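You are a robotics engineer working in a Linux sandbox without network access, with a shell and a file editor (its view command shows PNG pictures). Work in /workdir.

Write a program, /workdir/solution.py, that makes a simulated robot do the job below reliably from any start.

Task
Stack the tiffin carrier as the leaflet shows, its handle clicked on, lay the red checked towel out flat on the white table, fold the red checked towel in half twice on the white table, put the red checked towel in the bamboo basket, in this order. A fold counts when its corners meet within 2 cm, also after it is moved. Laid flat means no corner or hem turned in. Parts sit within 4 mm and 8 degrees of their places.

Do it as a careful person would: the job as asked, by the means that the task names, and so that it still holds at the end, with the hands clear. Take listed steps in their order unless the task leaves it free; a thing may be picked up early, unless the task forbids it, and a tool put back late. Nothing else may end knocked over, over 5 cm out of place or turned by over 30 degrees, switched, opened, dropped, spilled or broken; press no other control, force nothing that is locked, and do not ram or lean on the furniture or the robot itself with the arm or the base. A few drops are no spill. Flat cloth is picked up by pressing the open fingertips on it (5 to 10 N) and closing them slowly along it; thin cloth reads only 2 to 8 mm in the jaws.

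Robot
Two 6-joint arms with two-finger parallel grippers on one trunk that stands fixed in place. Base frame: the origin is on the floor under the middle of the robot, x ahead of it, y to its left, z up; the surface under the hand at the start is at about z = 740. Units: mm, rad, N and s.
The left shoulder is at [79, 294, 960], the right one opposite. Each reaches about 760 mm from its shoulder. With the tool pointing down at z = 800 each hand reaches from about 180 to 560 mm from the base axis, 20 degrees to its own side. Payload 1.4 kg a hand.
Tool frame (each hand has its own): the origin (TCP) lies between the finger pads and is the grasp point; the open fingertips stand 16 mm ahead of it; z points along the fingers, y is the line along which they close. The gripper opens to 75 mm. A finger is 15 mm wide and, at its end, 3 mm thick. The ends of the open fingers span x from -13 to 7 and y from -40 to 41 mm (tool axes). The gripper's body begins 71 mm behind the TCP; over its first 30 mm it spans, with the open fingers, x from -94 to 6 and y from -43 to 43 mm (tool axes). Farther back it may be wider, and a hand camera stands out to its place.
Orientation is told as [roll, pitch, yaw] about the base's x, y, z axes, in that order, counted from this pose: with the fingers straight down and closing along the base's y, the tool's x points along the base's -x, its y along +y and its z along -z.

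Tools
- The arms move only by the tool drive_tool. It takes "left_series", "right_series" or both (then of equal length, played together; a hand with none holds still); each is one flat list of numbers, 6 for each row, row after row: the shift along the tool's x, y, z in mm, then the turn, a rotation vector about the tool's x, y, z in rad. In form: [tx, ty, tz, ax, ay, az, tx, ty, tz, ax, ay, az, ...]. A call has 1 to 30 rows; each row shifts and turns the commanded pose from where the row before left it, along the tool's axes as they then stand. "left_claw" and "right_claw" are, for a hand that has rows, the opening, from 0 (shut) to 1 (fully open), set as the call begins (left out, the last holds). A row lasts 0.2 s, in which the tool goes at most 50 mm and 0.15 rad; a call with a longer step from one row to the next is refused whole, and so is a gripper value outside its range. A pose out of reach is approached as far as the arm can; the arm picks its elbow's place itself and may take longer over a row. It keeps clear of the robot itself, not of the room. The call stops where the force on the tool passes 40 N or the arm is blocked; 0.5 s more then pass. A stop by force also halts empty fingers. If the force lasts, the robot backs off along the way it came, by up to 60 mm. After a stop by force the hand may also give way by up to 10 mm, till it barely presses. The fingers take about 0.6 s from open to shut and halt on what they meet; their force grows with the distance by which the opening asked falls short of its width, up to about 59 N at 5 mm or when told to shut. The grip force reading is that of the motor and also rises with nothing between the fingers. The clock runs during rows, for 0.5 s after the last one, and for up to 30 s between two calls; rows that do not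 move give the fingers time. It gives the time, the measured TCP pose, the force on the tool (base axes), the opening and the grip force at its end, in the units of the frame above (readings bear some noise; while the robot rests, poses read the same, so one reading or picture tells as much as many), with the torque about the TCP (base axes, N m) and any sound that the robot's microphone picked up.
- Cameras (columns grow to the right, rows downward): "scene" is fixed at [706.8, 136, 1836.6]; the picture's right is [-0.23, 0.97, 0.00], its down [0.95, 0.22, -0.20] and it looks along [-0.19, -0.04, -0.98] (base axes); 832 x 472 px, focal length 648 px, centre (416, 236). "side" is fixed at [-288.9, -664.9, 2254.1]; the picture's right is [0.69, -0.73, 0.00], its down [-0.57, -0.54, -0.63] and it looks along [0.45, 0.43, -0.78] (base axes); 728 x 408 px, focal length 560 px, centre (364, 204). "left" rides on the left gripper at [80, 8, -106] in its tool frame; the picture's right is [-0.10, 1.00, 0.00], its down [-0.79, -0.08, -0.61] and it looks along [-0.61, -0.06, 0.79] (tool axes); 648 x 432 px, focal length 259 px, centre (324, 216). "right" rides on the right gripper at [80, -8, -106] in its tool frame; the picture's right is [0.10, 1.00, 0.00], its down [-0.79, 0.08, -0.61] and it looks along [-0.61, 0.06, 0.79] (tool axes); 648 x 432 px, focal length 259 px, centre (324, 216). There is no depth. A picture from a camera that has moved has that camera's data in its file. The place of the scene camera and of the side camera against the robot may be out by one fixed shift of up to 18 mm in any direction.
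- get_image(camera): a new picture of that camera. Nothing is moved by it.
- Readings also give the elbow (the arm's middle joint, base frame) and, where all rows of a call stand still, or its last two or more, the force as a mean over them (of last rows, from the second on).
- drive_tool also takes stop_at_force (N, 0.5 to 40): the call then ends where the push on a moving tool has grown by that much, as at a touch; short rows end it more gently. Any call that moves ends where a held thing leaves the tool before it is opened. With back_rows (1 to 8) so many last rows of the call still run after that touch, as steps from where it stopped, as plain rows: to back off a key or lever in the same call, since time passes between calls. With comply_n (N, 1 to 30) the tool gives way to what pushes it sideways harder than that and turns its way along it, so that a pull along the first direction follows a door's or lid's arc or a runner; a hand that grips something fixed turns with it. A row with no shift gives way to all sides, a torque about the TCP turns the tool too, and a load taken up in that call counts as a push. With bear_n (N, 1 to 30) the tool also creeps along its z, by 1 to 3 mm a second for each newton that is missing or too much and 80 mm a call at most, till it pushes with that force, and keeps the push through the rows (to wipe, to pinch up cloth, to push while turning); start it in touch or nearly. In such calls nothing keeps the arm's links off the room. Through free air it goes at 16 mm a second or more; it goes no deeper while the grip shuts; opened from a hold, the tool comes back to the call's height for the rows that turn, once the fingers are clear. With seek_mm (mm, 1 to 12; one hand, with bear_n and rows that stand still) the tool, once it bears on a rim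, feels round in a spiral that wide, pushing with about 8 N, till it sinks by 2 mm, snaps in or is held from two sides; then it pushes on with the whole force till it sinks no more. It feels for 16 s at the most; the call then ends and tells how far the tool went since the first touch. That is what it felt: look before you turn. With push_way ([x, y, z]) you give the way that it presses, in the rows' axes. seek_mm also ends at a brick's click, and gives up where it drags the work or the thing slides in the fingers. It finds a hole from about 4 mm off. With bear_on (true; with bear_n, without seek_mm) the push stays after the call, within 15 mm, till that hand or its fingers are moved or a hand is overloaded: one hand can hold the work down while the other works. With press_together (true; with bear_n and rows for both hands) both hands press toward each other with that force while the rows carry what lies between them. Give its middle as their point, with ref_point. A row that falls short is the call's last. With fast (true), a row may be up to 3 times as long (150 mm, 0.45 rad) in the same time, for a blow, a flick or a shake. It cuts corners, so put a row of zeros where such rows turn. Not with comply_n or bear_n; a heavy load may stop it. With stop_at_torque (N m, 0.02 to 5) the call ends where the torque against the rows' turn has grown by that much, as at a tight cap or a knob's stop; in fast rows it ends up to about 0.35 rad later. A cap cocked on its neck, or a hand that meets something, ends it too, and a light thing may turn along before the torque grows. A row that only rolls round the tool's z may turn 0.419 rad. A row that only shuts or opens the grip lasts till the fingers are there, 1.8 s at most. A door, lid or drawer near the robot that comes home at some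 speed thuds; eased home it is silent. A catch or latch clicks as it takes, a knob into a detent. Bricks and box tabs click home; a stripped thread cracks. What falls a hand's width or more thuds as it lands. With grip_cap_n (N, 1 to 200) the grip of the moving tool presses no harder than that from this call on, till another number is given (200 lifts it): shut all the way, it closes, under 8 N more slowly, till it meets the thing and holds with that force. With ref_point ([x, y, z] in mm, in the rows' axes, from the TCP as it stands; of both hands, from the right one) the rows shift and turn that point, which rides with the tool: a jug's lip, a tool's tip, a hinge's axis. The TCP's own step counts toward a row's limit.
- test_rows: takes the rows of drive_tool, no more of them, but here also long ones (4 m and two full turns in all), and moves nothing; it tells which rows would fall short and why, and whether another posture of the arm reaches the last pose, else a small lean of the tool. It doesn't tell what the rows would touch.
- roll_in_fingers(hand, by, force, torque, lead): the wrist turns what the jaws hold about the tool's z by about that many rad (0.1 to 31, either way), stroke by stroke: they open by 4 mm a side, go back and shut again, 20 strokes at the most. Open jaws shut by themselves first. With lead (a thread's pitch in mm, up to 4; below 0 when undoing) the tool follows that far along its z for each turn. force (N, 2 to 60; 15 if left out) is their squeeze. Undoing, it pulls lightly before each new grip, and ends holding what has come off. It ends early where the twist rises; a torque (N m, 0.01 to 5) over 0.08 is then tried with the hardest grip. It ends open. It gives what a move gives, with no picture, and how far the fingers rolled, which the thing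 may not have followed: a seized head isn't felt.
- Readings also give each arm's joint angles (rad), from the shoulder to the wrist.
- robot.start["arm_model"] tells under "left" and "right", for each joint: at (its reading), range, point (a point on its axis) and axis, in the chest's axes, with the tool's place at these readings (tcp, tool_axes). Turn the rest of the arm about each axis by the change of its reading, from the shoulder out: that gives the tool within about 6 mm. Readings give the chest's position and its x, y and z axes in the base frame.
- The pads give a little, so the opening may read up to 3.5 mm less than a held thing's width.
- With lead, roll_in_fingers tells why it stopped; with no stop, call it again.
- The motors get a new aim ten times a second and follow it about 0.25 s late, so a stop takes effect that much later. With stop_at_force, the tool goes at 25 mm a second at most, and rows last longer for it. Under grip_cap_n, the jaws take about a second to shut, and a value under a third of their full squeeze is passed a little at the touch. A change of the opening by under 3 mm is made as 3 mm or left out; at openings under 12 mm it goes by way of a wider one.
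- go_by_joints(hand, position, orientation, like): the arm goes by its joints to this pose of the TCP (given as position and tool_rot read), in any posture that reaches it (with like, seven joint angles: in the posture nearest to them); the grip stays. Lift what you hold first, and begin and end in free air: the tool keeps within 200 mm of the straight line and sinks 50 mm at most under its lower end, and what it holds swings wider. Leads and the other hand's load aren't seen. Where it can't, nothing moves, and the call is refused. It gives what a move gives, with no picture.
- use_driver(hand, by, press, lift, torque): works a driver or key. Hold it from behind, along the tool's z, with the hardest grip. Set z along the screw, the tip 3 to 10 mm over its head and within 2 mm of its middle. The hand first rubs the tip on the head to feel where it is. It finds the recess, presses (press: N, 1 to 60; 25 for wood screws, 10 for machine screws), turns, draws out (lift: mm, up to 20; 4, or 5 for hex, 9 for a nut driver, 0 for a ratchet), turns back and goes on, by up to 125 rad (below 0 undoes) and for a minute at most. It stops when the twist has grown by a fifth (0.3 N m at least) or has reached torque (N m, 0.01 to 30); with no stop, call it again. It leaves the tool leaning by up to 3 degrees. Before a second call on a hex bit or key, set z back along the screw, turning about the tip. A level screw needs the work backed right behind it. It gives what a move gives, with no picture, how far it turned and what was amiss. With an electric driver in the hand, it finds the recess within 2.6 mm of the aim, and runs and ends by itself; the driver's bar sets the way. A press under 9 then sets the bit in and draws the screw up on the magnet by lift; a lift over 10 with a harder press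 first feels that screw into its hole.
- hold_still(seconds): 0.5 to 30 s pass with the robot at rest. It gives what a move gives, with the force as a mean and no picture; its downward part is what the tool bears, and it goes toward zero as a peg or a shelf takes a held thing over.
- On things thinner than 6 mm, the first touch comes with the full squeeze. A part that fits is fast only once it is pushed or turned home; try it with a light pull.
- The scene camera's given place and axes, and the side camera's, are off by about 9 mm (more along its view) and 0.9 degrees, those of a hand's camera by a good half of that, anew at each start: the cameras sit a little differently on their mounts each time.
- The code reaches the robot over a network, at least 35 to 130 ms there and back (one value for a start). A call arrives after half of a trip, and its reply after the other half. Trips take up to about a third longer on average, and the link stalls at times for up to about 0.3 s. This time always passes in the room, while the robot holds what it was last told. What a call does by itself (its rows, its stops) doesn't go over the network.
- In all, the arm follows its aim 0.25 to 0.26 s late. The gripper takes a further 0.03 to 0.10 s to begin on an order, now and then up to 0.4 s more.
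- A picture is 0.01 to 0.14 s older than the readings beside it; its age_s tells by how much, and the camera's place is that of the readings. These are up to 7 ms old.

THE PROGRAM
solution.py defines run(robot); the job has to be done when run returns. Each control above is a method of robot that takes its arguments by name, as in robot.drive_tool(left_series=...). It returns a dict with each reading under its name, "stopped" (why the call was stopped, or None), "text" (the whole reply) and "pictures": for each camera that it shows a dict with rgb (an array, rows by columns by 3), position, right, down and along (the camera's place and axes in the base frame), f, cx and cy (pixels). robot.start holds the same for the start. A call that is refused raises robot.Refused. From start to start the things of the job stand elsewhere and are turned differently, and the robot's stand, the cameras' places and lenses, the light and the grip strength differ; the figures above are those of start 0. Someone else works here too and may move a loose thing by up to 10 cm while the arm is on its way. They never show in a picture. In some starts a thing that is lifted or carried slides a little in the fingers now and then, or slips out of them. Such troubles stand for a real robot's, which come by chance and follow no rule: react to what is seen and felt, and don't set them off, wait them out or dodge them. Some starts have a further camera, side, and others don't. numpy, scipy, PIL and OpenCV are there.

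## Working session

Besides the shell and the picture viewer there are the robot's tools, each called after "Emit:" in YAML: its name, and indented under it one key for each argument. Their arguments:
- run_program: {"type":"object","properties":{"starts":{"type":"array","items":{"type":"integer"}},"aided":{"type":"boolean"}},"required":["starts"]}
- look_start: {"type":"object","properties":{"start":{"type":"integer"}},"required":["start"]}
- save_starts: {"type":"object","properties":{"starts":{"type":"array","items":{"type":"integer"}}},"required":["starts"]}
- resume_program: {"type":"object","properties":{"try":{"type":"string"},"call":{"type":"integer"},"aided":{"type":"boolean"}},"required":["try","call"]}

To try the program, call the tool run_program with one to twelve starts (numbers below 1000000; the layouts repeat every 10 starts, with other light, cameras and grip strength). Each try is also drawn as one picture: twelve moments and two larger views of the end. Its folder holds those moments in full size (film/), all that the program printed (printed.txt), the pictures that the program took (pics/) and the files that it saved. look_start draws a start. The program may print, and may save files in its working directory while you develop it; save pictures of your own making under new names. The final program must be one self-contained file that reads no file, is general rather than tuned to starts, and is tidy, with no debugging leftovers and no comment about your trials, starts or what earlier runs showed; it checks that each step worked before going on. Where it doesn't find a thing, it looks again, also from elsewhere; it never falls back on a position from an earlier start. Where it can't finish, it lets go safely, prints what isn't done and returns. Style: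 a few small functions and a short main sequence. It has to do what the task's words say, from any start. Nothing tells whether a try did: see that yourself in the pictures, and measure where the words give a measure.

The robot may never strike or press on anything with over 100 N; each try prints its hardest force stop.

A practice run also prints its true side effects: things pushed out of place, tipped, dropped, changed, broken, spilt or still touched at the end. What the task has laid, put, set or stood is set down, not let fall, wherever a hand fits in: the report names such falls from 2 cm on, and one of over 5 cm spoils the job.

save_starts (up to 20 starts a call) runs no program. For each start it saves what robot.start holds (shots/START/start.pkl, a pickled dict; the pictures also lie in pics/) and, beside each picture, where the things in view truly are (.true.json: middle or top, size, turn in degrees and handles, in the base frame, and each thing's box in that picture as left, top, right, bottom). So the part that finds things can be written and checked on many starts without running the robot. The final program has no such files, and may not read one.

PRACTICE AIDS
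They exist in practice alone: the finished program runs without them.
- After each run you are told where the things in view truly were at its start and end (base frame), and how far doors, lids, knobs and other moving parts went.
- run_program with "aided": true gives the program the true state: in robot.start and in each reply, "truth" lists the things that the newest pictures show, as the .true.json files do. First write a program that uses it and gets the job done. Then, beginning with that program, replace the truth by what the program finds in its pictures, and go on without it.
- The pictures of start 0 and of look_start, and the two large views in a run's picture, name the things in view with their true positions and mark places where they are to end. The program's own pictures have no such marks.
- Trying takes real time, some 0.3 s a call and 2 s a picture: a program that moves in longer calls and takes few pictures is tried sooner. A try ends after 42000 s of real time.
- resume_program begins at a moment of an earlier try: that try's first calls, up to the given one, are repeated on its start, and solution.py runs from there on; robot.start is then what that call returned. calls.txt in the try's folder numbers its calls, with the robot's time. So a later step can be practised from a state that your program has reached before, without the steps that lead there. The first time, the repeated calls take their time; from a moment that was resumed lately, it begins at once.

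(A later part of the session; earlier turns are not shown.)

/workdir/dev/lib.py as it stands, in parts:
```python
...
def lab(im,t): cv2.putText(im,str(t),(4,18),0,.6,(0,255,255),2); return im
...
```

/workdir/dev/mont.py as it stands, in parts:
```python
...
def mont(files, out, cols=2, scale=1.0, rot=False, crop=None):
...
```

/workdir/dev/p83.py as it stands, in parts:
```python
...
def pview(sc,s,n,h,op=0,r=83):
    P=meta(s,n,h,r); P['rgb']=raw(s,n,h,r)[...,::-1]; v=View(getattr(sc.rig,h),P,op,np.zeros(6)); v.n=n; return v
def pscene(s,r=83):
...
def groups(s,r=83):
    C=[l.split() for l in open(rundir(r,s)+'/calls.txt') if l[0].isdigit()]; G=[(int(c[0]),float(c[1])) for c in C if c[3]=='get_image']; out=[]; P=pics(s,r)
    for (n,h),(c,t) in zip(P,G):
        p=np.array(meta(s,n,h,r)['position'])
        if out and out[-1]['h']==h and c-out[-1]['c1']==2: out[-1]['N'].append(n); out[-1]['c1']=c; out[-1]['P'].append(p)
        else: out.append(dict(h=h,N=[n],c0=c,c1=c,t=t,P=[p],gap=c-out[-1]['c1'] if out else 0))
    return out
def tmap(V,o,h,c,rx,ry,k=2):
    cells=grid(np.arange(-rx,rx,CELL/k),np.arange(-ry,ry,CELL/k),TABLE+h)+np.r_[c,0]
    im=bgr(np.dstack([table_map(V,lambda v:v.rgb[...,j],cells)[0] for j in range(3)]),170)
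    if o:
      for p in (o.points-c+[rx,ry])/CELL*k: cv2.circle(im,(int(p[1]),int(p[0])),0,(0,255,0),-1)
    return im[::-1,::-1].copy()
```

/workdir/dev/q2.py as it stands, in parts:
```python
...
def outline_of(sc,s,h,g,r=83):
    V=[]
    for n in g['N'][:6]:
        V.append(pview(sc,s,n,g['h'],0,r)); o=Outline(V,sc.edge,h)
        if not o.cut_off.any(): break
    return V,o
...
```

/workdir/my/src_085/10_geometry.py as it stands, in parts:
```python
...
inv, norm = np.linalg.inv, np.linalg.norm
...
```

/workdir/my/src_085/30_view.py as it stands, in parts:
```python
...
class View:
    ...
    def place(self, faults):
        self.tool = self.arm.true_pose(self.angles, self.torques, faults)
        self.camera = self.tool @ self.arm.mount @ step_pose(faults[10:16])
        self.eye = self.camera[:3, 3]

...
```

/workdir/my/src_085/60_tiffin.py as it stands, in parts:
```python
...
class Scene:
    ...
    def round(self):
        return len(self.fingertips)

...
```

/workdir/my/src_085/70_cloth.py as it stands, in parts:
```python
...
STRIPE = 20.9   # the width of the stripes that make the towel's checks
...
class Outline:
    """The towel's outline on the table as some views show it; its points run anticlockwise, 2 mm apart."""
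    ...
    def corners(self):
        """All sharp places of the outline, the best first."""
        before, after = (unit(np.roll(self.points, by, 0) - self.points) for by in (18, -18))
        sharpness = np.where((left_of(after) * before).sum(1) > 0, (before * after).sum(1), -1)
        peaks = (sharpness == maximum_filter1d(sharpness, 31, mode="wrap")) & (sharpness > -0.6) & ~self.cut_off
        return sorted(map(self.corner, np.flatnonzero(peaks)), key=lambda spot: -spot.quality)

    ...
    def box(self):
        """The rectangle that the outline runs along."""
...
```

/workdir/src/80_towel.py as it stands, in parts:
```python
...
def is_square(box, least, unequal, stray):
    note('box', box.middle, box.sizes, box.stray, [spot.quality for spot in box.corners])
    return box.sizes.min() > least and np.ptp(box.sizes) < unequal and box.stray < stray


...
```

Emit:
run_program:
  starts: [193,195,180,181,182,183,184,185,186,187,188,189]
  aided: false

```text
start 193: the program ran to its end; ended at 1577 s after 1063 calls; force stops 0; side effects: none; picture: runs/085_start193/film.png
truly, at the start (base frame, mm): tiffin frame middle [406.0, 300.0, 831.0], turned -87.0 degrees; rice tier middle [465.0, -51.0, 766.0], turned -87.0 degrees; rendang tier middle [434.0, 122.0, 766.0], turned 172.0 degrees; green bean tier middle [560.0, 300.0, 766.0], turned -90.0 degrees; tiffin lid middle [612.0, -50.0, 753.0], turned -156.0 degrees; tiffin handle middle [560.0, 119.0, 749.0], turned -102.0 degrees; red checked towel middle [473.0, -262.0, 759.0], its own corners [[576.0, -227.0, 747.0], [503.0, -283.0, 741.0], [353.0, -304.0, 741.0], [509.0, -190.0, 752.0]], 23% lying open; white table top [737.0, 290.0, 740.0], turned -90.0 degrees; towel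 basket top [479.0, 548.0, 744.0], turned -77.0 degrees; bamboo basket middle [479.0, 548.0, 757.0], turned -77.0 degrees
truly, at the end (base frame, mm): tiffin frame middle [404.0, 300.0, 831.0], turned -87.0 degrees; rice tier middle [403.0, 300.0, 770.0], turned 93.0 degrees; rendang tier middle [403.0, 300.0, 816.0], turned -87.0 degrees; green bean tier middle [402.0, 301.0, 862.0], turned 93.0 degrees; tiffin lid middle [402.0, 302.0, 895.0], turned -150.0 degrees; tiffin handle middle [404.0, 300.0, 923.0], turned -86.0 degrees; red checked towel middle [471.0, 538.0, 748.0], its own corners [[412.0, 437.0, 751.0], [417.0, 443.0, 759.0], [419.0, 442.0, 745.0], [410.0, 444.0, 749.0]], 27% lying open; white table top [737.0, 290.0, 740.0], turned -90.0 degrees; towel basket top [479.0, 548.0, 744.0], turned -77.0 degrees; bamboo basket middle [479.0, 548.0, 757.0], turned -77.0 degrees
Beginning again: a hand has not got to its place.
Beginning again: a hand has not got to its place.

start 195: the program ran to its end; ended at 4056 s after 2646 calls; force stops 0; side effects: none; picture: runs/085_start195/film.png
truly, at the start (base frame, mm): tiffin frame middle [416.0, 352.0, 831.0], turned -90.0 degrees; rice tier middle [466.0, 29.0, 766.0], turned 1.0 degrees; rendang tier middle [439.0, 195.0, 766.0], turned 175.0 degrees; green bean tier middle [569.0, 353.0, 766.0], turned -97.0 degrees; tiffin lid middle [642.0, 22.0, 753.0], turned 119.0 degrees; tiffin handle middle [580.0, 185.0, 749.0], turned -99.0 degrees; red checked towel middle [466.0, -245.0, 760.0], its own corners [[522.0, -164.0, 751.0], [500.0, -269.0, 741.0], [382.0, -347.0, 741.0], [472.0, -179.0, 741.0]], 20% lying open; white table top [737.0, 340.0, 740.0], turned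 -90.0 degrees; towel basket top [479.0, 593.0, 744.0], turned -92.0 degrees; bamboo basket middle [479.0, 593.0, 757.0], turned -92.0 degrees
truly, at the end (base frame, mm): tiffin frame middle [416.0, 351.0, 831.0], turned -90.0 degrees; rice tier middle [415.0, 352.0, 770.0], turned 90.0 degrees; rendang tier middle [416.0, 353.0, 816.0], turned -90.0 degrees; green bean tier middle [417.0, 352.0, 862.0], turned -90.0 degrees; tiffin lid middle [417.0, 353.0, 895.0], turned 121.0 degrees; tiffin handle middle [416.0, 351.0, 923.0], turned -90.0 degrees; red checked towel middle [545.0, -18.0, 746.0], its own corners [[360.0, -150.0, 741.0], [479.0, 147.0, 754.0], [605.0, 117.0, 741.0], [598.0, -133.0, 746.0]], 63% lying open; white table top [737.0, 340.0, 740.0], turned -90.0 degrees; towel basket top [479.0, 593.0, 744.0], turned -92.0 degrees; bamboo basket middle [479.0, 593.0, 757.0], turned -92.0 degrees
Beginning again: the fingers do not catch both layers of the towel.
Beginning again: the fingers do not catch both layers of the towel.
Beginning again: the fingers do not catch both layers of the towel.
Beginning again: a hand has not got to its place.
Beginning again: stopped in row 10 (left hand): the arm was blocked (arm near the other arm); the commanded pose is now the measured one.
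Beginning again: the towel is out of the left hand's reach.
Beginning again: the corners of the second fold do not meet.
Beginning again: the towel is not where it was.
Stopped: the towel does not lie flat. Not done: laying the towel flat, the first fold, the second fold, putting the towel in the basket

start 180: the program ran to its end; ended at 1031 s after 799 calls; force stops 0; side effects: none; picture: runs/085_start180/film.png
truly, at the start (base frame, mm): tiffin frame middle [387.0, 261.0, 831.0], turned 100.0 degrees; rice tier middle [437.0, -59.0, 766.0], turned -166.0 degrees; rendang tier middle [420.0, 98.0, 766.0], turned 180.0 degrees; green bean tier middle [529.0, 249.0, 766.0], turned -93.0 degrees; tiffin lid middle [610.0, -94.0, 753.0], turned -92.0 degrees; tiffin handle middle [571.0, 60.0, 749.0], turned -96.0 degrees; red checked towel middle [499.0, -306.0, 760.0], its own corners [[603.0, -285.0, 746.0], [523.0, -346.0, 741.0], [386.0, -354.0, 741.0], [516.0, -252.0, 784.0]], 20% lying open; white table top [737.0, 240.0, 740.0], turned -90.0 degrees; towel basket top [535.0, 496.0, 744.0], turned -93.0 degrees; bamboo basket middle [535.0, 496.0, 757.0], turned -93.0 degrees
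truly, at the end (base frame, mm): tiffin frame middle [385.0, 258.0, 831.0], turned 98.0 degrees; rice tier middle [386.0, 258.0, 770.0], turned 98.0 degrees; rendang tier middle [385.0, 257.0, 816.0], turned -82.0 degrees; green bean tier middle [384.0, 258.0, 862.0], turned -82.0 degrees; tiffin lid middle [384.0, 257.0, 895.0], turned -13.0 degrees; tiffin handle middle [385.0, 258.0, 923.0], turned 98.0 degrees; red checked towel middle [533.0, 490.0, 748.0], its own corners [[447.0, 413.0, 749.0], [448.0, 417.0, 745.0], [458.0, 408.0, 745.0], [450.0, 415.0, 755.0]], 26% lying open; white table top [737.0, 240.0, 740.0], turned -90.0 degrees; towel basket top [535.0, 496.0, 744.0], turned -93.0 degrees; bamboo basket middle [535.0, 496.0, 757.0], turned -93.0 degrees
Beginning again: the green bean tier does not go onto the rods.

start 181: the program ran to its end; ended at 1057 s after 759 calls; force stops 0; side effects: none; picture: runs/085_start181/film.png
truly, at the start (base frame, mm): tiffin frame middle [420.0, 300.0, 831.0], turned -90.0 degrees; rice tier middle [429.0, -43.0, 766.0], turned -1.0 degrees; rendang tier middle [434.0, 124.0, 766.0], turned 140.0 degrees; green bean tier middle [560.0, 300.0, 766.0], turned -90.0 degrees; tiffin lid middle [602.0, -73.0, 753.0], turned -126.0 degrees; tiffin handle middle [563.0, 105.0, 749.0], turned -87.0 degrees; red checked towel middle [536.0, -263.0, 761.0], its own corners [[626.0, -210.0, 749.0], [569.0, -285.0, 741.0], [440.0, -346.0, 741.0], [552.0, -217.0, 772.0]], 20% lying open; white table top [737.0, 290.0, 740.0], turned -90.0 degrees; towel basket top [497.0, 543.0, 744.0], turned -96.0 degrees; bamboo basket middle [497.0, 543.0, 757.0], turned -96.0 degrees
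truly, at the end (base frame, mm): tiffin frame middle [419.0, 300.0, 831.0], turned -91.0 degrees; rice tier middle [418.0, 300.0, 770.0], turned -91.0 degrees; rendang tier middle [417.0, 298.0, 816.0], turned -91.0 degrees; green bean tier middle [419.0, 298.0, 862.0], turned -91.0 degrees; tiffin lid middle [420.0, 300.0, 895.0], turned -57.0 degrees; tiffin handle middle [419.0, 300.0, 923.0], turned 88.0 degrees; red checked towel middle [486.0, 541.0, 748.0], its own corners [[399.0, 467.0, 751.0], [397.0, 472.0, 750.0], [399.0, 468.0, 746.0], [405.0, 465.0, 745.0]], 26% lying open; white table top [737.0, 290.0, 740.0], turned -90.0 degrees; towel basket top [497.0, 543.0, 744.0], turned -96.0 degrees; bamboo basket middle [497.0, 543.0, 757.0], turned -96.0 degrees
Beginning again: the rendang tier is not where it was.

start 182: the program ran to its end; ended at 939 s after 664 calls; force stops 0; side effects: none; picture: runs/085_start182/film.png
truly, at the start (base frame, mm): tiffin frame middle [428.0, 251.0, 831.0], turned -90.0 degrees; rice tier middle [435.0, -61.0, 766.0], turned -174.0 degrees; rendang tier middle [440.0, 104.0, 766.0], turned 178.0 degrees; green bean tier middle [560.0, 250.0, 766.0], turned -90.0 degrees; tiffin lid middle [587.0, -80.0, 753.0], turned -93.0 degrees; tiffin handle middle [580.0, 66.0, 749.0], turned -93.0 degrees; red checked towel middle [528.0, -257.0, 761.0], its own corners [[620.0, -216.0, 749.0], [563.0, -285.0, 741.0], [431.0, -335.0, 741.0], [567.0, -179.0, 741.0]], 20% lying open; white table top [737.0, 240.0, 740.0], turned -90.0 degrees; towel basket top [486.0, 472.0, 744.0], turned -81.0 degrees; bamboo basket middle [486.0, 472.0, 757.0], turned -81.0 degrees
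truly, at the end (base frame, mm): tiffin frame middle [428.0, 251.0, 831.0], turned -91.0 degrees; rice tier middle [428.0, 252.0, 770.0], turned 89.0 degrees; rendang tier middle [429.0, 252.0, 816.0], turned -91.0 degrees; green bean tier middle [429.0, 252.0, 862.0], turned -91.0 degrees; tiffin lid middle [431.0, 251.0, 895.0], turned -15.0 degrees; tiffin handle middle [428.0, 251.0, 923.0], turned 89.0 degrees; red checked towel middle [489.0, 471.0, 749.0], its own corners [[435.0, 371.0, 748.0], [427.0, 379.0, 747.0], [425.0, 378.0, 748.0], [429.0, 377.0, 751.0]], 26% lying open; white table top [737.0, 240.0, 740.0], turned -90.0 degrees; towel basket top [486.0, 472.0, 744.0], turned -81.0 degrees; bamboo basket middle [486.0, 472.0, 757.0], turned -81.0 degrees

start 183: the program ran to its end; ended at 3944 s after 2504 calls; force stops 0; side effects: none; picture: runs/085_start183/film.png
truly, at the start (base frame, mm): tiffin frame middle [406.0, 300.0, 831.0], turned -87.0 degrees; rice tier middle [465.0, -51.0, 766.0], turned -87.0 degrees; rendang tier middle [434.0, 122.0, 766.0], turned 172.0 degrees; green bean tier middle [560.0, 300.0, 766.0], turned -90.0 degrees; tiffin lid middle [612.0, -50.0, 753.0], turned -156.0 degrees; tiffin handle middle [560.0, 119.0, 749.0], turned -102.0 degrees; red checked towel middle [473.0, -262.0, 759.0], its own corners [[576.0, -227.0, 747.0], [503.0, -283.0, 741.0], [353.0, -304.0, 741.0], [509.0, -190.0, 752.0]], 23% lying open; white table top [737.0, 290.0, 740.0], turned -90.0 degrees; towel basket top [479.0, 548.0, 744.0], turned -77.0 degrees; bamboo basket middle [479.0, 548.0, 757.0], turned -77.0 degrees
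truly, at the end (base frame, mm): tiffin frame middle [406.0, 300.0, 831.0], turned -87.0 degrees; rice tier middle [406.0, 300.0, 770.0], turned 93.0 degrees; rendang tier middle [405.0, 300.0, 816.0], turned -87.0 degrees; green bean tier middle [405.0, 301.0, 862.0], turned 93.0 degrees; tiffin lid middle [407.0, 303.0, 895.0], turned -156.0 degrees; tiffin handle middle [406.0, 300.0, 923.0], turned -87.0 degrees; red checked towel middle [510.0, -53.0, 741.0], its own corners [[351.0, -229.0, 741.0], [680.0, -211.0, 741.0], [670.0, 123.0, 742.0], [336.0, 106.0, 741.0]], 100% lying open; white table top [737.0, 290.0, 740.0], turned -90.0 degrees; towel basket top [479.0, 548.0, 744.0], turned -77.0 degrees; bamboo basket middle [479.0, 548.0, 757.0], turned -77.0 degrees; leaflet middle [794.0, 265.0, 873.0], turned -85.0 degrees
Beginning again: the rice tier is not where it was.
Beginning again: the corners of the second fold do not meet.
Beginning again: the corners of the first fold do not meet.
Beginning again: a hand has not got to its place.
Stopped: the towel does not lie flat. Not done: laying the towel flat, the first fold, the second fold, putting the towel in the basket

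start 184: the program ran to its end; ended at 926 s after 712 calls; force stops 0; side effects: none; picture: runs/085_start184/film.png
truly, at the start (base frame, mm): tiffin frame middle [370.0, 300.0, 831.0], turned -90.0 degrees; rice tier middle [385.0, -10.0, 766.0], turned 180.0 degrees; rendang tier middle [397.0, 132.0, 766.0], turned 3.0 degrees; green bean tier middle [536.0, 322.0, 766.0], turned 177.0 degrees; tiffin lid middle [546.0, -29.0, 753.0], turned 178.0 degrees; tiffin handle middle [515.0, 167.0, 749.0], turned -86.0 degrees; red checked towel middle [442.0, -256.0, 762.0], its own corners [[532.0, -211.0, 754.0], [478.0, -286.0, 741.0], [331.0, -328.0, 741.0], [457.0, -193.0, 746.0]], 20% lying open; white table top [687.0, 290.0, 740.0], turned -90.0 degrees; towel basket top [441.0, 542.0, 744.0], turned -107.0 degrees; bamboo basket middle [441.0, 542.0, 757.0], turned -107.0 degrees
truly, at the end (base frame, mm): tiffin frame middle [367.0, 300.0, 831.0], turned -91.0 degrees; rice tier middle [367.0, 301.0, 770.0], turned 89.0 degrees; rendang tier middle [366.0, 300.0, 816.0], turned 89.0 degrees; green bean tier middle [366.0, 299.0, 862.0], turned -91.0 degrees; tiffin lid middle [365.0, 301.0, 895.0], turned 162.0 degrees; tiffin handle middle [367.0, 300.0, 923.0], turned 89.0 degrees; red checked towel middle [431.0, 529.0, 748.0], its own corners [[334.0, 471.0, 751.0], [338.0, 467.0, 745.0], [334.0, 468.0, 746.0], [332.0, 473.0, 747.0]], 26% lying open; white table top [687.0, 290.0, 740.0], turned -90.0 degrees; towel basket top [441.0, 542.0, 744.0], turned -107.0 degrees; bamboo basket middle [441.0, 542.0, 757.0], turned -107.0 degrees

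start 185: the program ran to its end; ended at 2077 s after 1468 calls; force stops 0; side effects: none; picture: runs/085_start185/film.png
truly, at the start (base frame, mm): tiffin frame middle [416.0, 352.0, 831.0], turned -90.0 degrees; rice tier middle [466.0, 29.0, 766.0], turned 1.0 degrees; rendang tier middle [439.0, 195.0, 766.0], turned 175.0 degrees; green bean tier middle [569.0, 353.0, 766.0], turned -97.0 degrees; tiffin lid middle [642.0, 22.0, 753.0], turned 119.0 degrees; tiffin handle middle [580.0, 185.0, 749.0], turned -99.0 degrees; red checked towel middle [466.0, -245.0, 760.0], its own corners [[522.0, -164.0, 751.0], [500.0, -269.0, 741.0], [382.0, -347.0, 741.0], [472.0, -179.0, 741.0]], 20% lying open; white table top [737.0, 340.0, 740.0], turned -90.0 degrees; towel basket top [479.0, 593.0, 744.0], turned -92.0 degrees; bamboo basket middle [479.0, 593.0, 757.0], turned -92.0 degrees
truly, at the end (base frame, mm): tiffin frame middle [413.0, 351.0, 831.0], turned -91.0 degrees; rice tier middle [413.0, 351.0, 770.0], turned -90.0 degrees; rendang tier middle [414.0, 351.0, 816.0], turned -91.0 degrees; green bean tier middle [414.0, 351.0, 862.0], turned -90.0 degrees; tiffin lid middle [415.0, 350.0, 895.0], turned 112.0 degrees; tiffin handle middle [413.0, 351.0, 923.0], turned 89.0 degrees; red checked towel middle [468.0, 591.0, 748.0], its own corners [[381.0, 516.0, 748.0], [388.0, 518.0, 746.0], [383.0, 517.0, 754.0], [380.0, 516.0, 750.0]], 26% lying open; white table top [737.0, 340.0, 740.0], turned -90.0 degrees; towel basket top [479.0, 593.0, 744.0], turned -92.0 degrees; bamboo basket middle [479.0, 593.0, 757.0], turned -92.0 degrees
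Beginning again: the towel is not where it was.
Beginning again: the fingers do not catch both layers of the towel.
Beginning again: the towel is not held by its middle.
Beginning again: the towel is not where it was.

start 186: the program ran to its end; ended at 4269 s after 2763 calls; force stops 0; side effects: none; picture: runs/085_start186/film.png
truly, at the start (base frame, mm): tiffin frame middle [326.0, 352.0, 831.0], turned -95.0 degrees; rice tier middle [339.0, 7.0, 766.0], turned -149.0 degrees; rendang tier middle [348.0, 190.0, 766.0], turned -176.0 degrees; green bean tier middle [486.0, 340.0, 766.0], turned 1.0 degrees; tiffin lid middle [500.0, 25.0, 753.0], turned -90.0 degrees; tiffin handle middle [475.0, 195.0, 749.0], turned -85.0 degrees; red checked towel middle [387.0, -244.0, 758.0], its own corners [[505.0, -234.0, 748.0], [433.0, -285.0, 741.0], [258.0, -280.0, 741.0], [367.0, -119.0, 741.0]], 27% lying open; white table top [637.0, 340.0, 740.0], turned -90.0 degrees; towel basket top [391.0, 596.0, 744.0], turned -109.0 degrees; bamboo basket middle [391.0, 596.0, 757.0], turned -109.0 degrees; leaflet middle [764.0, 318.0, 873.0], turned -85.0 degrees
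truly, at the end (base frame, mm): tiffin frame middle [326.0, 352.0, 831.0], turned -95.0 degrees; rice tier middle [325.0, 353.0, 770.0], turned -95.0 degrees; rendang tier middle [326.0, 352.0, 816.0], turned -96.0 degrees; green bean tier middle [326.0, 352.0, 862.0], turned 85.0 degrees; tiffin lid middle [328.0, 352.0, 895.0], turned -98.0 degrees; tiffin handle middle [326.0, 352.0, 923.0], turned 85.0 degrees; red checked towel middle [383.0, 589.0, 748.0], its own corners [[277.0, 544.0, 745.0], [277.0, 546.0, 747.0], [282.0, 536.0, 749.0], [285.0, 539.0, 745.0]], 27% lying open; white table top [637.0, 340.0, 740.0], turned -90.0 degrees; towel basket top [394.0, 595.0, 744.0], turned -109.0 degrees; bamboo basket middle [394.0, 595.0, 757.0], turned -109.0 degrees
Beginning again: row 5 steps farther than a row can; nothing moved.
Beginning again: the fingers do not catch the folded towel.
Beginning again: the towel is not where it was.
Beginning again: a hand has not got to its place.
Beginning again: a hand has not got to its place.
Beginning again: the fingers do not catch both layers of the towel.
Beginning again: a hand has not got to its place.
Beginning again: stopped in row 7 (left hand): the held thing left the tool; the commanded pose is now the measured one.
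Beginning again: the left hand is blocked.
Beginning again: a hand has not got to its place.
Beginning again: the corners of the second fold do not meet.
Beginning again: the towel is not where it was.
Beginning again: stopped in row 11 (left hand): the arm was blocked (arm near the other arm); the commanded pose is now the measured one.

start 187: the program ran to its end; ended at 1901 s after 1245 calls; force stops 0; side effects: none; picture: runs/085_start187/film.png
truly, at the start (base frame, mm): tiffin frame middle [398.0, 264.0, 831.0], turned 178.0 degrees; rice tier middle [411.0, -41.0, 766.0], turned -170.0 degrees; rendang tier middle [420.0, 107.0, 766.0], turned -171.0 degrees; green bean tier middle [573.0, 303.0, 766.0], turned -81.0 degrees; tiffin lid middle [587.0, -45.0, 753.0], turned -84.0 degrees; tiffin handle middle [572.0, 103.0, 749.0], turned -108.0 degrees; red checked towel middle [567.0, -236.0, 762.0], its own corners [[655.0, -186.0, 747.0], [591.0, -258.0, 741.0], [456.0, -296.0, 741.0], [591.0, -181.0, 769.0]], 20% lying open; white table top [737.0, 290.0, 740.0], turned -90.0 degrees; towel basket top [452.0, 534.0, 744.0], turned -92.0 degrees; bamboo basket middle [452.0, 534.0, 757.0], turned -92.0 degrees
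truly, at the end (base frame, mm): tiffin frame middle [398.0, 264.0, 831.0], turned 178.0 degrees; rice tier middle [398.0, 264.0, 770.0], turned 178.0 degrees; rendang tier middle [399.0, 264.0, 816.0], turned 178.0 degrees; green bean tier middle [398.0, 264.0, 862.0], turned -3.0 degrees; tiffin lid middle [399.0, 264.0, 895.0], turned -50.0 degrees; tiffin handle middle [398.0, 264.0, 923.0], turned 178.0 degrees; red checked towel middle [441.0, 526.0, 748.0], its own corners [[362.0, 443.0, 746.0], [359.0, 449.0, 753.0], [362.0, 446.0, 753.0], [367.0, 442.0, 745.0]], 27% lying open; white table top [737.0, 290.0, 740.0], turned -90.0 degrees; towel basket top [452.0, 534.0, 744.0], turned -92.0 degrees; bamboo basket middle [452.0, 534.0, 757.0], turned -92.0 degrees
Beginning again: the fingers do not catch both layers of the towel.

start 188: the program ran to its end; ended at 1696 s after 1098 calls; force stops 0; side effects: none; picture: runs/085_start188/film.png
truly, at the start (base frame, mm): tiffin frame middle [420.0, 350.0, 831.0], turned -90.0 degrees; rice tier middle [401.0, 11.0, 766.0], turned 113.0 degrees; rendang tier middle [413.0, 201.0, 766.0], turned 175.0 degrees; green bean tier middle [589.0, 351.0, 766.0], turned -97.0 degrees; tiffin lid middle [613.0, -6.0, 753.0], turned 4.0 degrees; tiffin handle middle [576.0, 161.0, 749.0], turned -82.0 degrees; red checked towel middle [498.0, -240.0, 765.0], its own corners [[575.0, -178.0, 751.0], [527.0, -248.0, 741.0], [424.0, -337.0, 741.0], [532.0, -185.0, 766.0]], 18% lying open; white table top [737.0, 340.0, 740.0], turned -90.0 degrees; towel basket top [479.0, 602.0, 744.0], turned -76.0 degrees; bamboo basket middle [479.0, 602.0, 757.0], turned -76.0 degrees
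truly, at the end (base frame, mm): tiffin frame middle [419.0, 350.0, 831.0], turned -90.0 degrees; rice tier middle [418.0, 349.0, 770.0], turned -90.0 degrees; rendang tier middle [419.0, 350.0, 816.0], turned -90.0 degrees; green bean tier middle [419.0, 350.0, 862.0], turned 90.0 degrees; tiffin lid middle [420.0, 352.0, 895.0], turned -16.0 degrees; tiffin handle middle [419.0, 350.0, 923.0], turned 90.0 degrees; red checked towel middle [466.0, 603.0, 748.0], its own corners [[407.0, 510.0, 751.0], [405.0, 508.0, 749.0], [407.0, 505.0, 746.0], [411.0, 508.0, 745.0]], 26% lying open; white table top [737.0, 340.0, 740.0], turned -90.0 degrees; towel basket top [479.0, 602.0, 744.0], turned -76.0 degrees; bamboo basket middle [479.0, 602.0, 757.0], turned -76.0 degrees
Beginning again: the towel's corners have come apart.

start 189: the program ran to its end; ended at 934 s after 664 calls; force stops 0; side effects: none; picture: runs/085_start189/film.png
truly, at the start (base frame, mm): tiffin frame middle [420.0, 250.0, 831.0], turned -90.0 degrees; rice tier middle [441.0, -83.0, 766.0], turned 21.0 degrees; rendang tier middle [404.0, 87.0, 766.0], turned 93.0 degrees; green bean tier middle [560.0, 250.0, 766.0], turned -90.0 degrees; tiffin lid middle [610.0, -94.0, 753.0], turned -95.0 degrees; tiffin handle middle [571.0, 71.0, 749.0], turned -92.0 degrees; red checked towel middle [569.0, -303.0, 762.0], its own corners [[670.0, -248.0, 750.0], [600.0, -325.0, 741.0], [478.0, -380.0, 741.0], [575.0, -252.0, 776.0]], 21% lying open; white table top [737.0, 240.0, 740.0], turned -90.0 degrees; towel basket top [465.0, 463.0, 744.0], turned -88.0 degrees; bamboo basket middle [465.0, 463.0, 757.0], turned -88.0 degrees
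truly, at the end (base frame, mm): tiffin frame middle [420.0, 251.0, 831.0], turned -91.0 degrees; rice tier middle [420.0, 252.0, 770.0], turned -91.0 degrees; rendang tier middle [419.0, 251.0, 816.0], turned -91.0 degrees; green bean tier middle [421.0, 252.0, 862.0], turned -91.0 degrees; tiffin lid middle [422.0, 252.0, 895.0], turned -15.0 degrees; tiffin handle middle [420.0, 251.0, 923.0], turned 89.0 degrees; red checked towel middle [459.0, 459.0, 748.0], its own corners [[380.0, 376.0, 746.0], [390.0, 372.0, 745.0], [387.0, 371.0, 751.0], [380.0, 379.0, 749.0]], 26% lying open; white table top [737.0, 240.0, 740.0], turned -90.0 degrees; towel basket top [465.0, 463.0, 744.0], turned -88.0 degrees; bamboo basket middle [465.0, 463.0, 757.0], turned -88.0 degrees
```

```bash
cd /workdir
python3 - <<'E'
import numpy as np
from scipy.spatial.distance import pdist
C={193:[[412,437,751],[417,443,759],[419,442,745],[410,444,749]],180:[[447,413,749],[448,417,745],[458,408,745],[450,415,755]],181:[[399,467,751],[397,472,750],[399,468,746],[405,465,745]],182:[[435,371,748],[427,379,747],[425,378,748],[429,377,751]],184:[[334,471,751],[338,467,745],[334,468,746],[332,473,747]],185:[[381,516,748],[388,518,746],[383,517,754],[380,516,750]],186:[[277,544,745],[277,546,747],[282,536,749],[285,539,745]],187:[[362,443,746],[359,449,753],[362,446,753],[367,442,745]],188:[[407,510,751],[405,508,749],[407,505,746],[411,508,745]],189:[[380,376,746],[390,372,745],[387,371,751],[380,379,749]]}
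T={193:[(404,300),(403,300),(403,300),(402,301),(402,302)],180:[(385,258),(386,258),(385,257),(384,258),(384,257)],181:[(419,300),(418,300),(417,298),(419,298),(420,300)],182:[(428,251),(428,252),(429,252),(429,252),(431,251)],184:[(367,300),(367,301),(366,300),(366,299),(365,301)],185:[(413,351),(413,351),(414,351),(414,351),(415,350)],186:[(326,352),(325,353),(326,352),(326,352),(328,352)],187:[(398,264),(398,264),(399,264),(398,264),(399,264)],188:[(419,350),(418,349),(419,350),(419,350),(420,352)],189:[(420,251),(420,252),(419,251),(421,252),(422,252)]}
for s in C: t=np.array(T[s]); print(s,'corners %.0f'%pdist(C[s]).max(),'parts %.1f'%np.linalg.norm(t-t[0],axis=1).max())
E
cat dev/p83.py dev/q2.py; ls runs/085_start183; head -5 runs/085_start183/calls.txt | cut -c1-300
```

```text
193 corners 14 parts 2.8
180 corners 15 parts 1.4
181 corners 12 parts 2.8
182 corners 12 parts 3.0
184 corners 9 parts 2.2
185 corners 9 parts 2.2
186 corners 11 parts 2.0
187 corners 13 parts 1.0
188 corners 7 parts 2.2
189 corners 13 parts 2.2
from lib import *
def pics(s,r=83):
    d=rundir(r,s); return sorted((int(os.path.basename(f).split('_')[0]),os.path.basename(f).split('_')[1][:-5]) for f in glob.glob(d+'/pics/*.json') if not os.path.basename(f).startswith('000'))
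def meta(s,n,h,r=83): return json.load(open('%s/pics/%03d_%s.json'%(rundir(r,s),n,h)))
def raw(s,n,h,r=83): return cv2.imread('%s/pics/%03d_%s.png'%(rundir(r,s),n,h))
def pview(sc,s,n,h,op=0,r=83):
    P=meta(s,n,h,r); P['rgb']=raw(s,n,h,r)[...,::-1]; v=View(getattr(sc.rig,h),P,op,np.zeros(6)); v.n=n; return v
def pscene(s,r=83):
    f='/workdir/my/sc%d_%d.pkl'%(r,s); sc=Scene(FakeRig())
    if not os.path.exists(f):
        V=[pview(sc,s,n,h,75,r) for n,h in pics(s,r)[:12]]
        sc.fingertips+=[(W[-1].bare(),fingertip_pixels(W)) for W in (V[:5],V[5:])]
        for _ in range(2): calibrate(sc.rig.arms,[(v,sc.rims(v)) for v in V],sc.fingertips)
        pickle.dump(([a.faults for a in sc.rig.arms],find_table_edge(V)),open(f,'wb'))
    F,sc.edge=pickle.load(open(f,'rb'))
    for a,x in zip(sc.rig.arms,F): a.faults=x
    return sc
def times(s,r=83): return {int(l.split()[0]):float(l.split()[1]) for l in open(rundir(r,s)+'/calls.txt') if l[0].isdigit()}
if __name__=='__main__':
    for s in sys.argv[1:]: sc=pscene(int(s)); print(s,sc.edge[0,3],[np.degrees(a.faults[:6]).round(1) for a in sc.rig.arms])
def groups(s,r=83):
    C=[l.split() for l in open(rundir(r,s)+'/calls.txt') if l[0].isdigit()]; G=[(int(c[0]),float(c[1])) for c in C if c[3]=='get_image']; out=[]; P=pics(s,r)
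    for (n,h),(c,t) in zip(P,G):
        p=np.array(meta(s,n,h,r)['position'])
        if out and out[-1]['h']==h and c-out[-1]['c1']==2: out[-1]['N'].append(n); out[-1]['c1']=c; out[-1]['P'].append(p)
        else: out.append(dict(h=h,N=[n],c0=c,c1=c,t=t,P=[p],gap=c-out[-1]['c1'] if out else 0))
    return out
def tmap(V,o,h,c,rx,ry,k=2):
    cells=grid(np.arange(-rx,rx,CELL/k),np.arange(-ry,ry,CELL/k),TABLE+h)+np.r_[c,0]
    im=bgr(np.dstack([table_map(V,lambda v:v.rgb[...,j],cells)[0] for j in range(3)]),170)
    if o:
      for p in (o.points-c+[rx,ry])/CELL*k: cv2.circle(im,(int(p[1]),int(p[0])),0,(0,255,0),-1)
    return im[::-1,::-1].copy()
from p83 import *
import lib
lib.keep_state=lambda s:0
def checks_of(s,r=83):
    G=groups(s,r); out=[]
    for i,g in enumerate(G):
        if i<3: continue
        a,b=G[i-1],G[i-2]
        if g['h']=='right' and g['P'][0][2]>1020 and a['h']=='left' and 14<=g['gap']<=24 and any(x['h']=='left' and len(x['N'])>=3 and x['P'][-1][2]<1010 and x['t']>400 for x in (a,b)[:1+(b['h']=='left')]): out.append((4,g))
        if g['h']=='left' and a['h']=='left' and b['h']=='right' and b['P'][0][2]<880 and b['t']>500 and g['P'][0][2]>1020: out.append((8,g))
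        if g['h']=='left' and a['h']=='left' and g['P'][0][1]>330 and a['P'][0][1]>330 and g['gap']<=8 and len(a['N'])==1 and a['gap']>=12 and out and out[-1][0]==8 and g['t']-out[-1][1]['t']<200: out.append((12,g))
    return out
def outline_of(sc,s,h,g,r=83):
    V=[]
    for n in g['N'][:6]:
        V.append(pview(sc,s,n,g['h'],0,r)); o=Outline(V,sc.edge,h)
        if not o.cut_off.any(): break
    return V,o
if __name__=='__main__':
  H=eval(sys.argv[1]); ims=[]; r=int(sys.argv[3]) if len(sys.argv)>3 else 83
  for s in sorted(int(d.split('start')[1]) for d in glob.glob('/workdir/runs/%03d_*'%r)):
    sc=pscene(s,r)
    for h,g in checks_of(s,r):
        if h not in H: continue
        V,o=outline_of(sc,s,h,g,r); lib.see_towel=lambda *a,**k:o; st=(8,16) if h==4 else (8,8); ok=corners_meet(sc,None,None,st,h); b=sc.towel
        f=o.checks(b) if b.sizes.min()>120 else None
        t='%d@%d %d %s'%(s,g['t'],h,'ok' if ok else 'NO'); print(t,'%d,%d'%tuple(b.sizes),'s%.0f'%b.stray,*(('c%.0f'%(100*f[0]),'a%d,%d'%tuple(np.round(100*f[1])),'e%.1f,%.1f'%tuple((b.sizes/f[2][1]-st)*STRIPE)) if f else ()))
        if h>4 or not ok: ims.append(lab(tmap(V,o,h,b.middle,115,205 if h==4 else 110,1.55),t))
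  mont(ims,'/workdir/my/%s.png'%sys.argv[2],4 if 4 in H else 7,1)
calls.txt
film
film.png
pics
printed.txt
solution.py
1 0.8 s drive_tool
2 2.3 s drive_tool
3 4.5 s drive_tool
4 4.7 s get_image
5 7.4 s drive_tool
```

View /workdir/runs/085_start183/film.png

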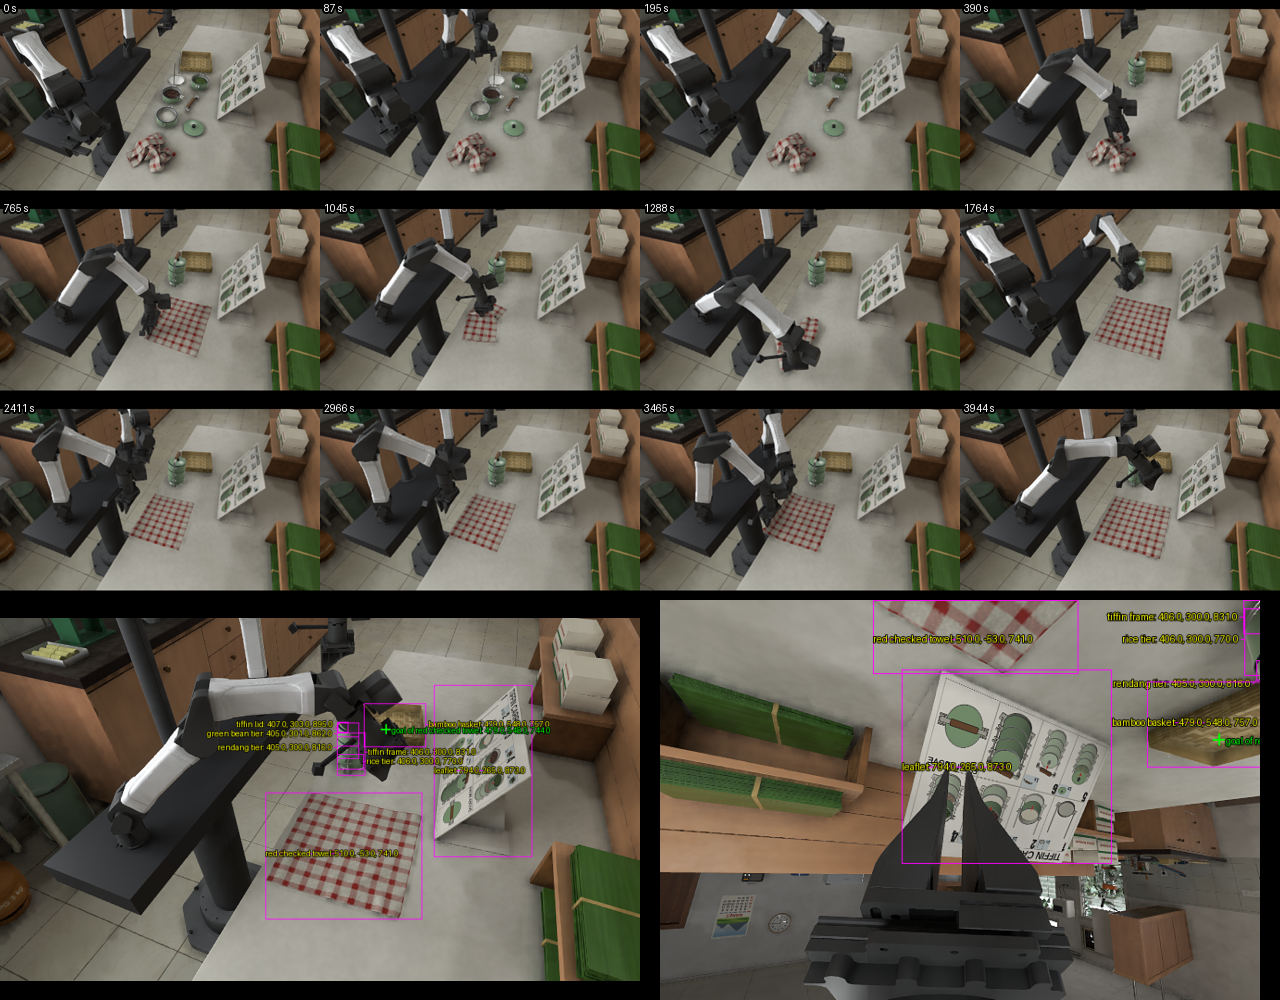

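View /workdir/runs/085_start186/film.png

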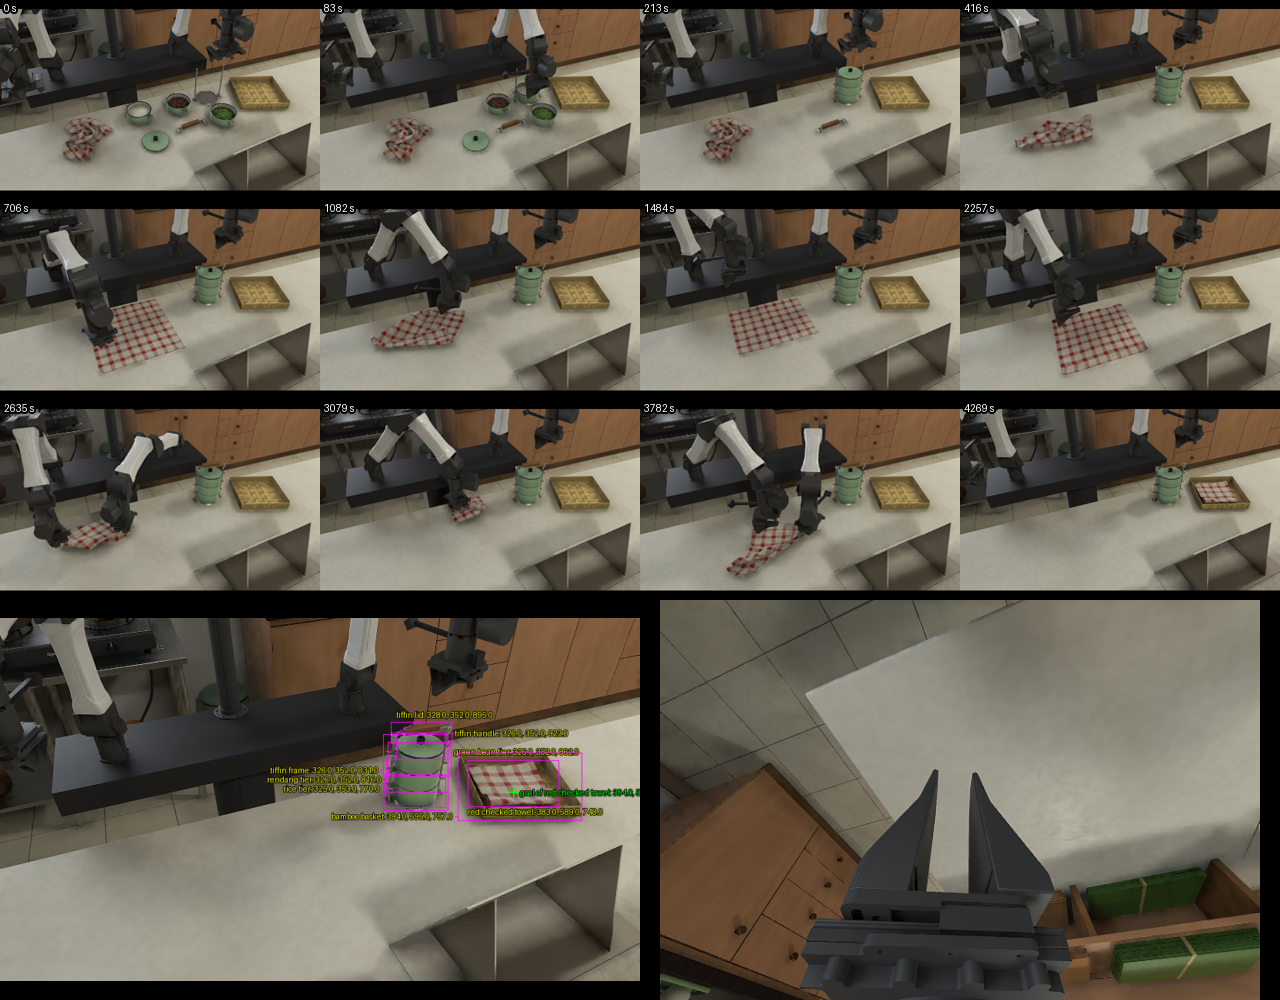

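```bash
cd /workdir/dev; cat > q13.py <<'E'
from q2 import *
s=int(sys.argv[1]); r=85; sc=pscene(s,r); G=groups(s,r); ims=[]
for i,g in enumerate(G):
    if g['t']<400 or g['h']!='right' or g['P'][0][2]<1020 or g['gap']<10 or G[i-1]['h']!='right' or G[i-2]['h']!='left' or len(G[i-1]['N'])>1: continue
    try:
        V,o=outline_of(sc,s,2.0,g,r); b=o.box()
    except Exception as e: continue
    if b.sizes.min()<290: continue
    print(int(g['t']),len(V),b.sizes.round(),'s%.0f'%b.stray,np.round([c.quality for c in b.corners],1),is_square(b,15.4*STRIPE,15,22),''.join('%s%d'%(x['h'][0],len(x['N'])) for x in G[i+1:i+8]),flush=True)
    ims.append(lab(tmap(V,o,2,b.middle,200,200,1.1),int(g['t'])))
mont(ims[-15:],'/workdir/my/a%d.png'%s,5,1)
E
timeout 300 python3 q13.py 183 > /tmp/a.txt & timeout 300 python3 q13.py 195 > /tmp/b.txt; wait; cat /tmp/a.txt; echo; cat /tmp/b.txt
```

```text
847 4 [332. 343.] s8 [0.8 0.8 0.3 0.9] True l1l2l1r1r2r2r2
1503 4 [331. 344.] s10 [0.8 0.8 0.  0. ] True l1l2l1r1r2r1r6
1753 4 [333. 346.] s7 [0.9 0.8 1.  0.8] True l1l2l1r1r2r2r2
2176 4 [331. 342.] s15 [0.5 0.8 0.  0.6] True l1l2l1r5l1r5l1
2463 4 [333. 342.] s15 [0.7 0.8 0.  0.7] True l1l2l1r5l1r5l2
3013 4 [332. 343.] s15 [0.6 0.8 0.  0.6] True l1l2l1r6l1r5l1
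3303 5 [333. 342.] s12 [0.7 0.8 0.  0.5] True l1l2l1r6l1r5l1
3522 4 [320. 345.] s26 [0.2 0.5 0.3 0.8] False r4l2r2r4l1r5l1
3880 4 [333. 342.] s14 [0.7 0.8 0.  0.3] True l1l2l1r5

1246 5 [329. 329.] s12 [0.6 0.8 0.9 0.9] True l1l2l1r1r2r2r2
1741 4 [330. 335.] s8 [0.7 0.2 0.  0.9] True l1l2l1r1r2r2r2
2236 3 [334. 335.] s8 [0.8 0.8 0.4 0.1] True l1l2l1r1r2r2r2
3182 4 [333. 336.] s17 [0.7 0.  0.3 0.8] True l1l2l1r1r1r5l1
3522 5 [332. 333.] s6 [0.8 0.8 0.4 0.3] True l1l2l1r1r2r2r2
```

View /workdir/my/a183.png

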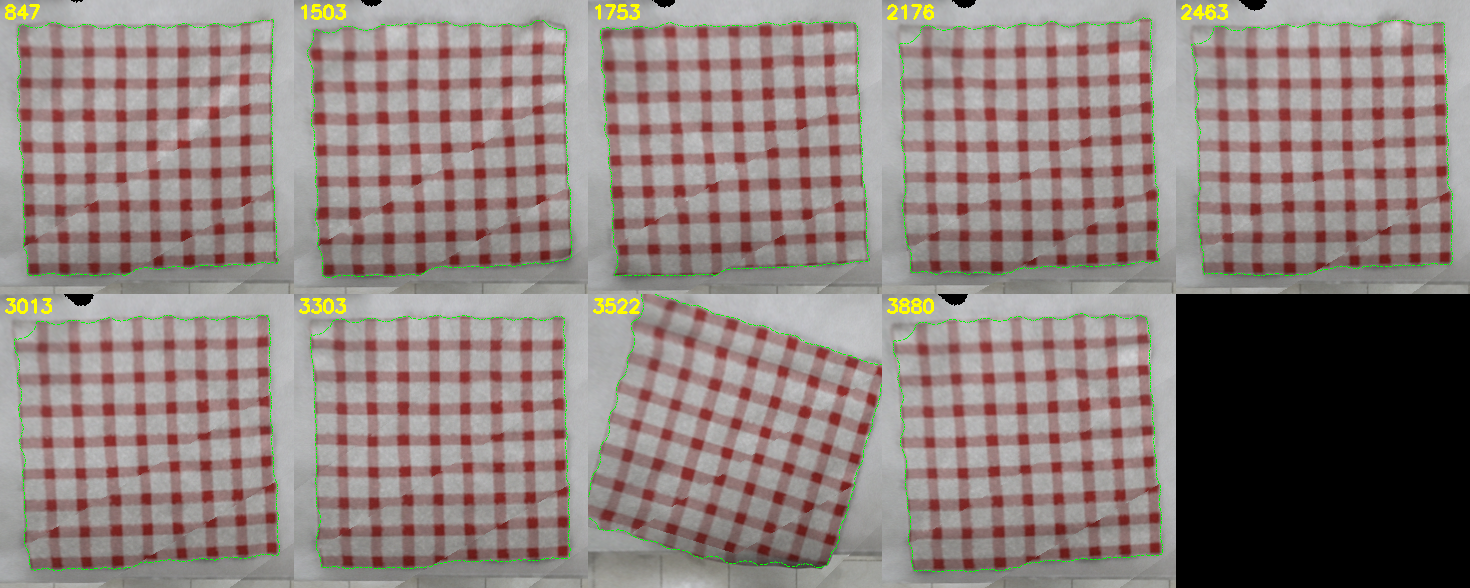

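```bash
cd /workdir/dev; cat > q14.py <<'E'
from q2 import *
s=183; r=85; sc=pscene(s,r); G=groups(s,r); ims=[]
for i,g in enumerate(G):
    if int(g['t']) not in (1753,2176,2463,3013,3303,3880): continue
    x=G[i+3]; v=pview(sc,s,x['N'][0],'left',0,r); o=Outline([v],sc.edge); C=o.corners(); c=max(C,key=lambda c:c.place.sum())
    print(int(g['t']),[(c.place.round().tolist(),round(c.quality,2)) for c in C]); ims.append(lab(tmap([v],o,2,c.place-30,70,70,4.2),int(g['t'])))
mont(ims,'/workdir/my/a.png',3,1)
E
python3 q14.py
```

```text
1753 [([693.0, 118.0], np.float32(0.93)), ([701.0, -222.0], np.float32(0.21))]
2176 [([687.0, 115.0], np.float32(0.13)), ([701.0, -218.0], np.float32(0.05))]
2463 [([694.0, -210.0], np.float32(0.32)), ([685.0, 121.0], np.float32(0.14))]
3013 [([701.0, -220.0], np.float32(0.23)), ([687.0, 119.0], np.float32(0.19))]
3303 [([696.0, -223.0], np.float32(0.27)), ([685.0, 118.0], np.float32(0.11))]
3880 [([696.0, -221.0], np.float32(0.13)), ([680.0, 121.0], np.float32(0.13))]
```

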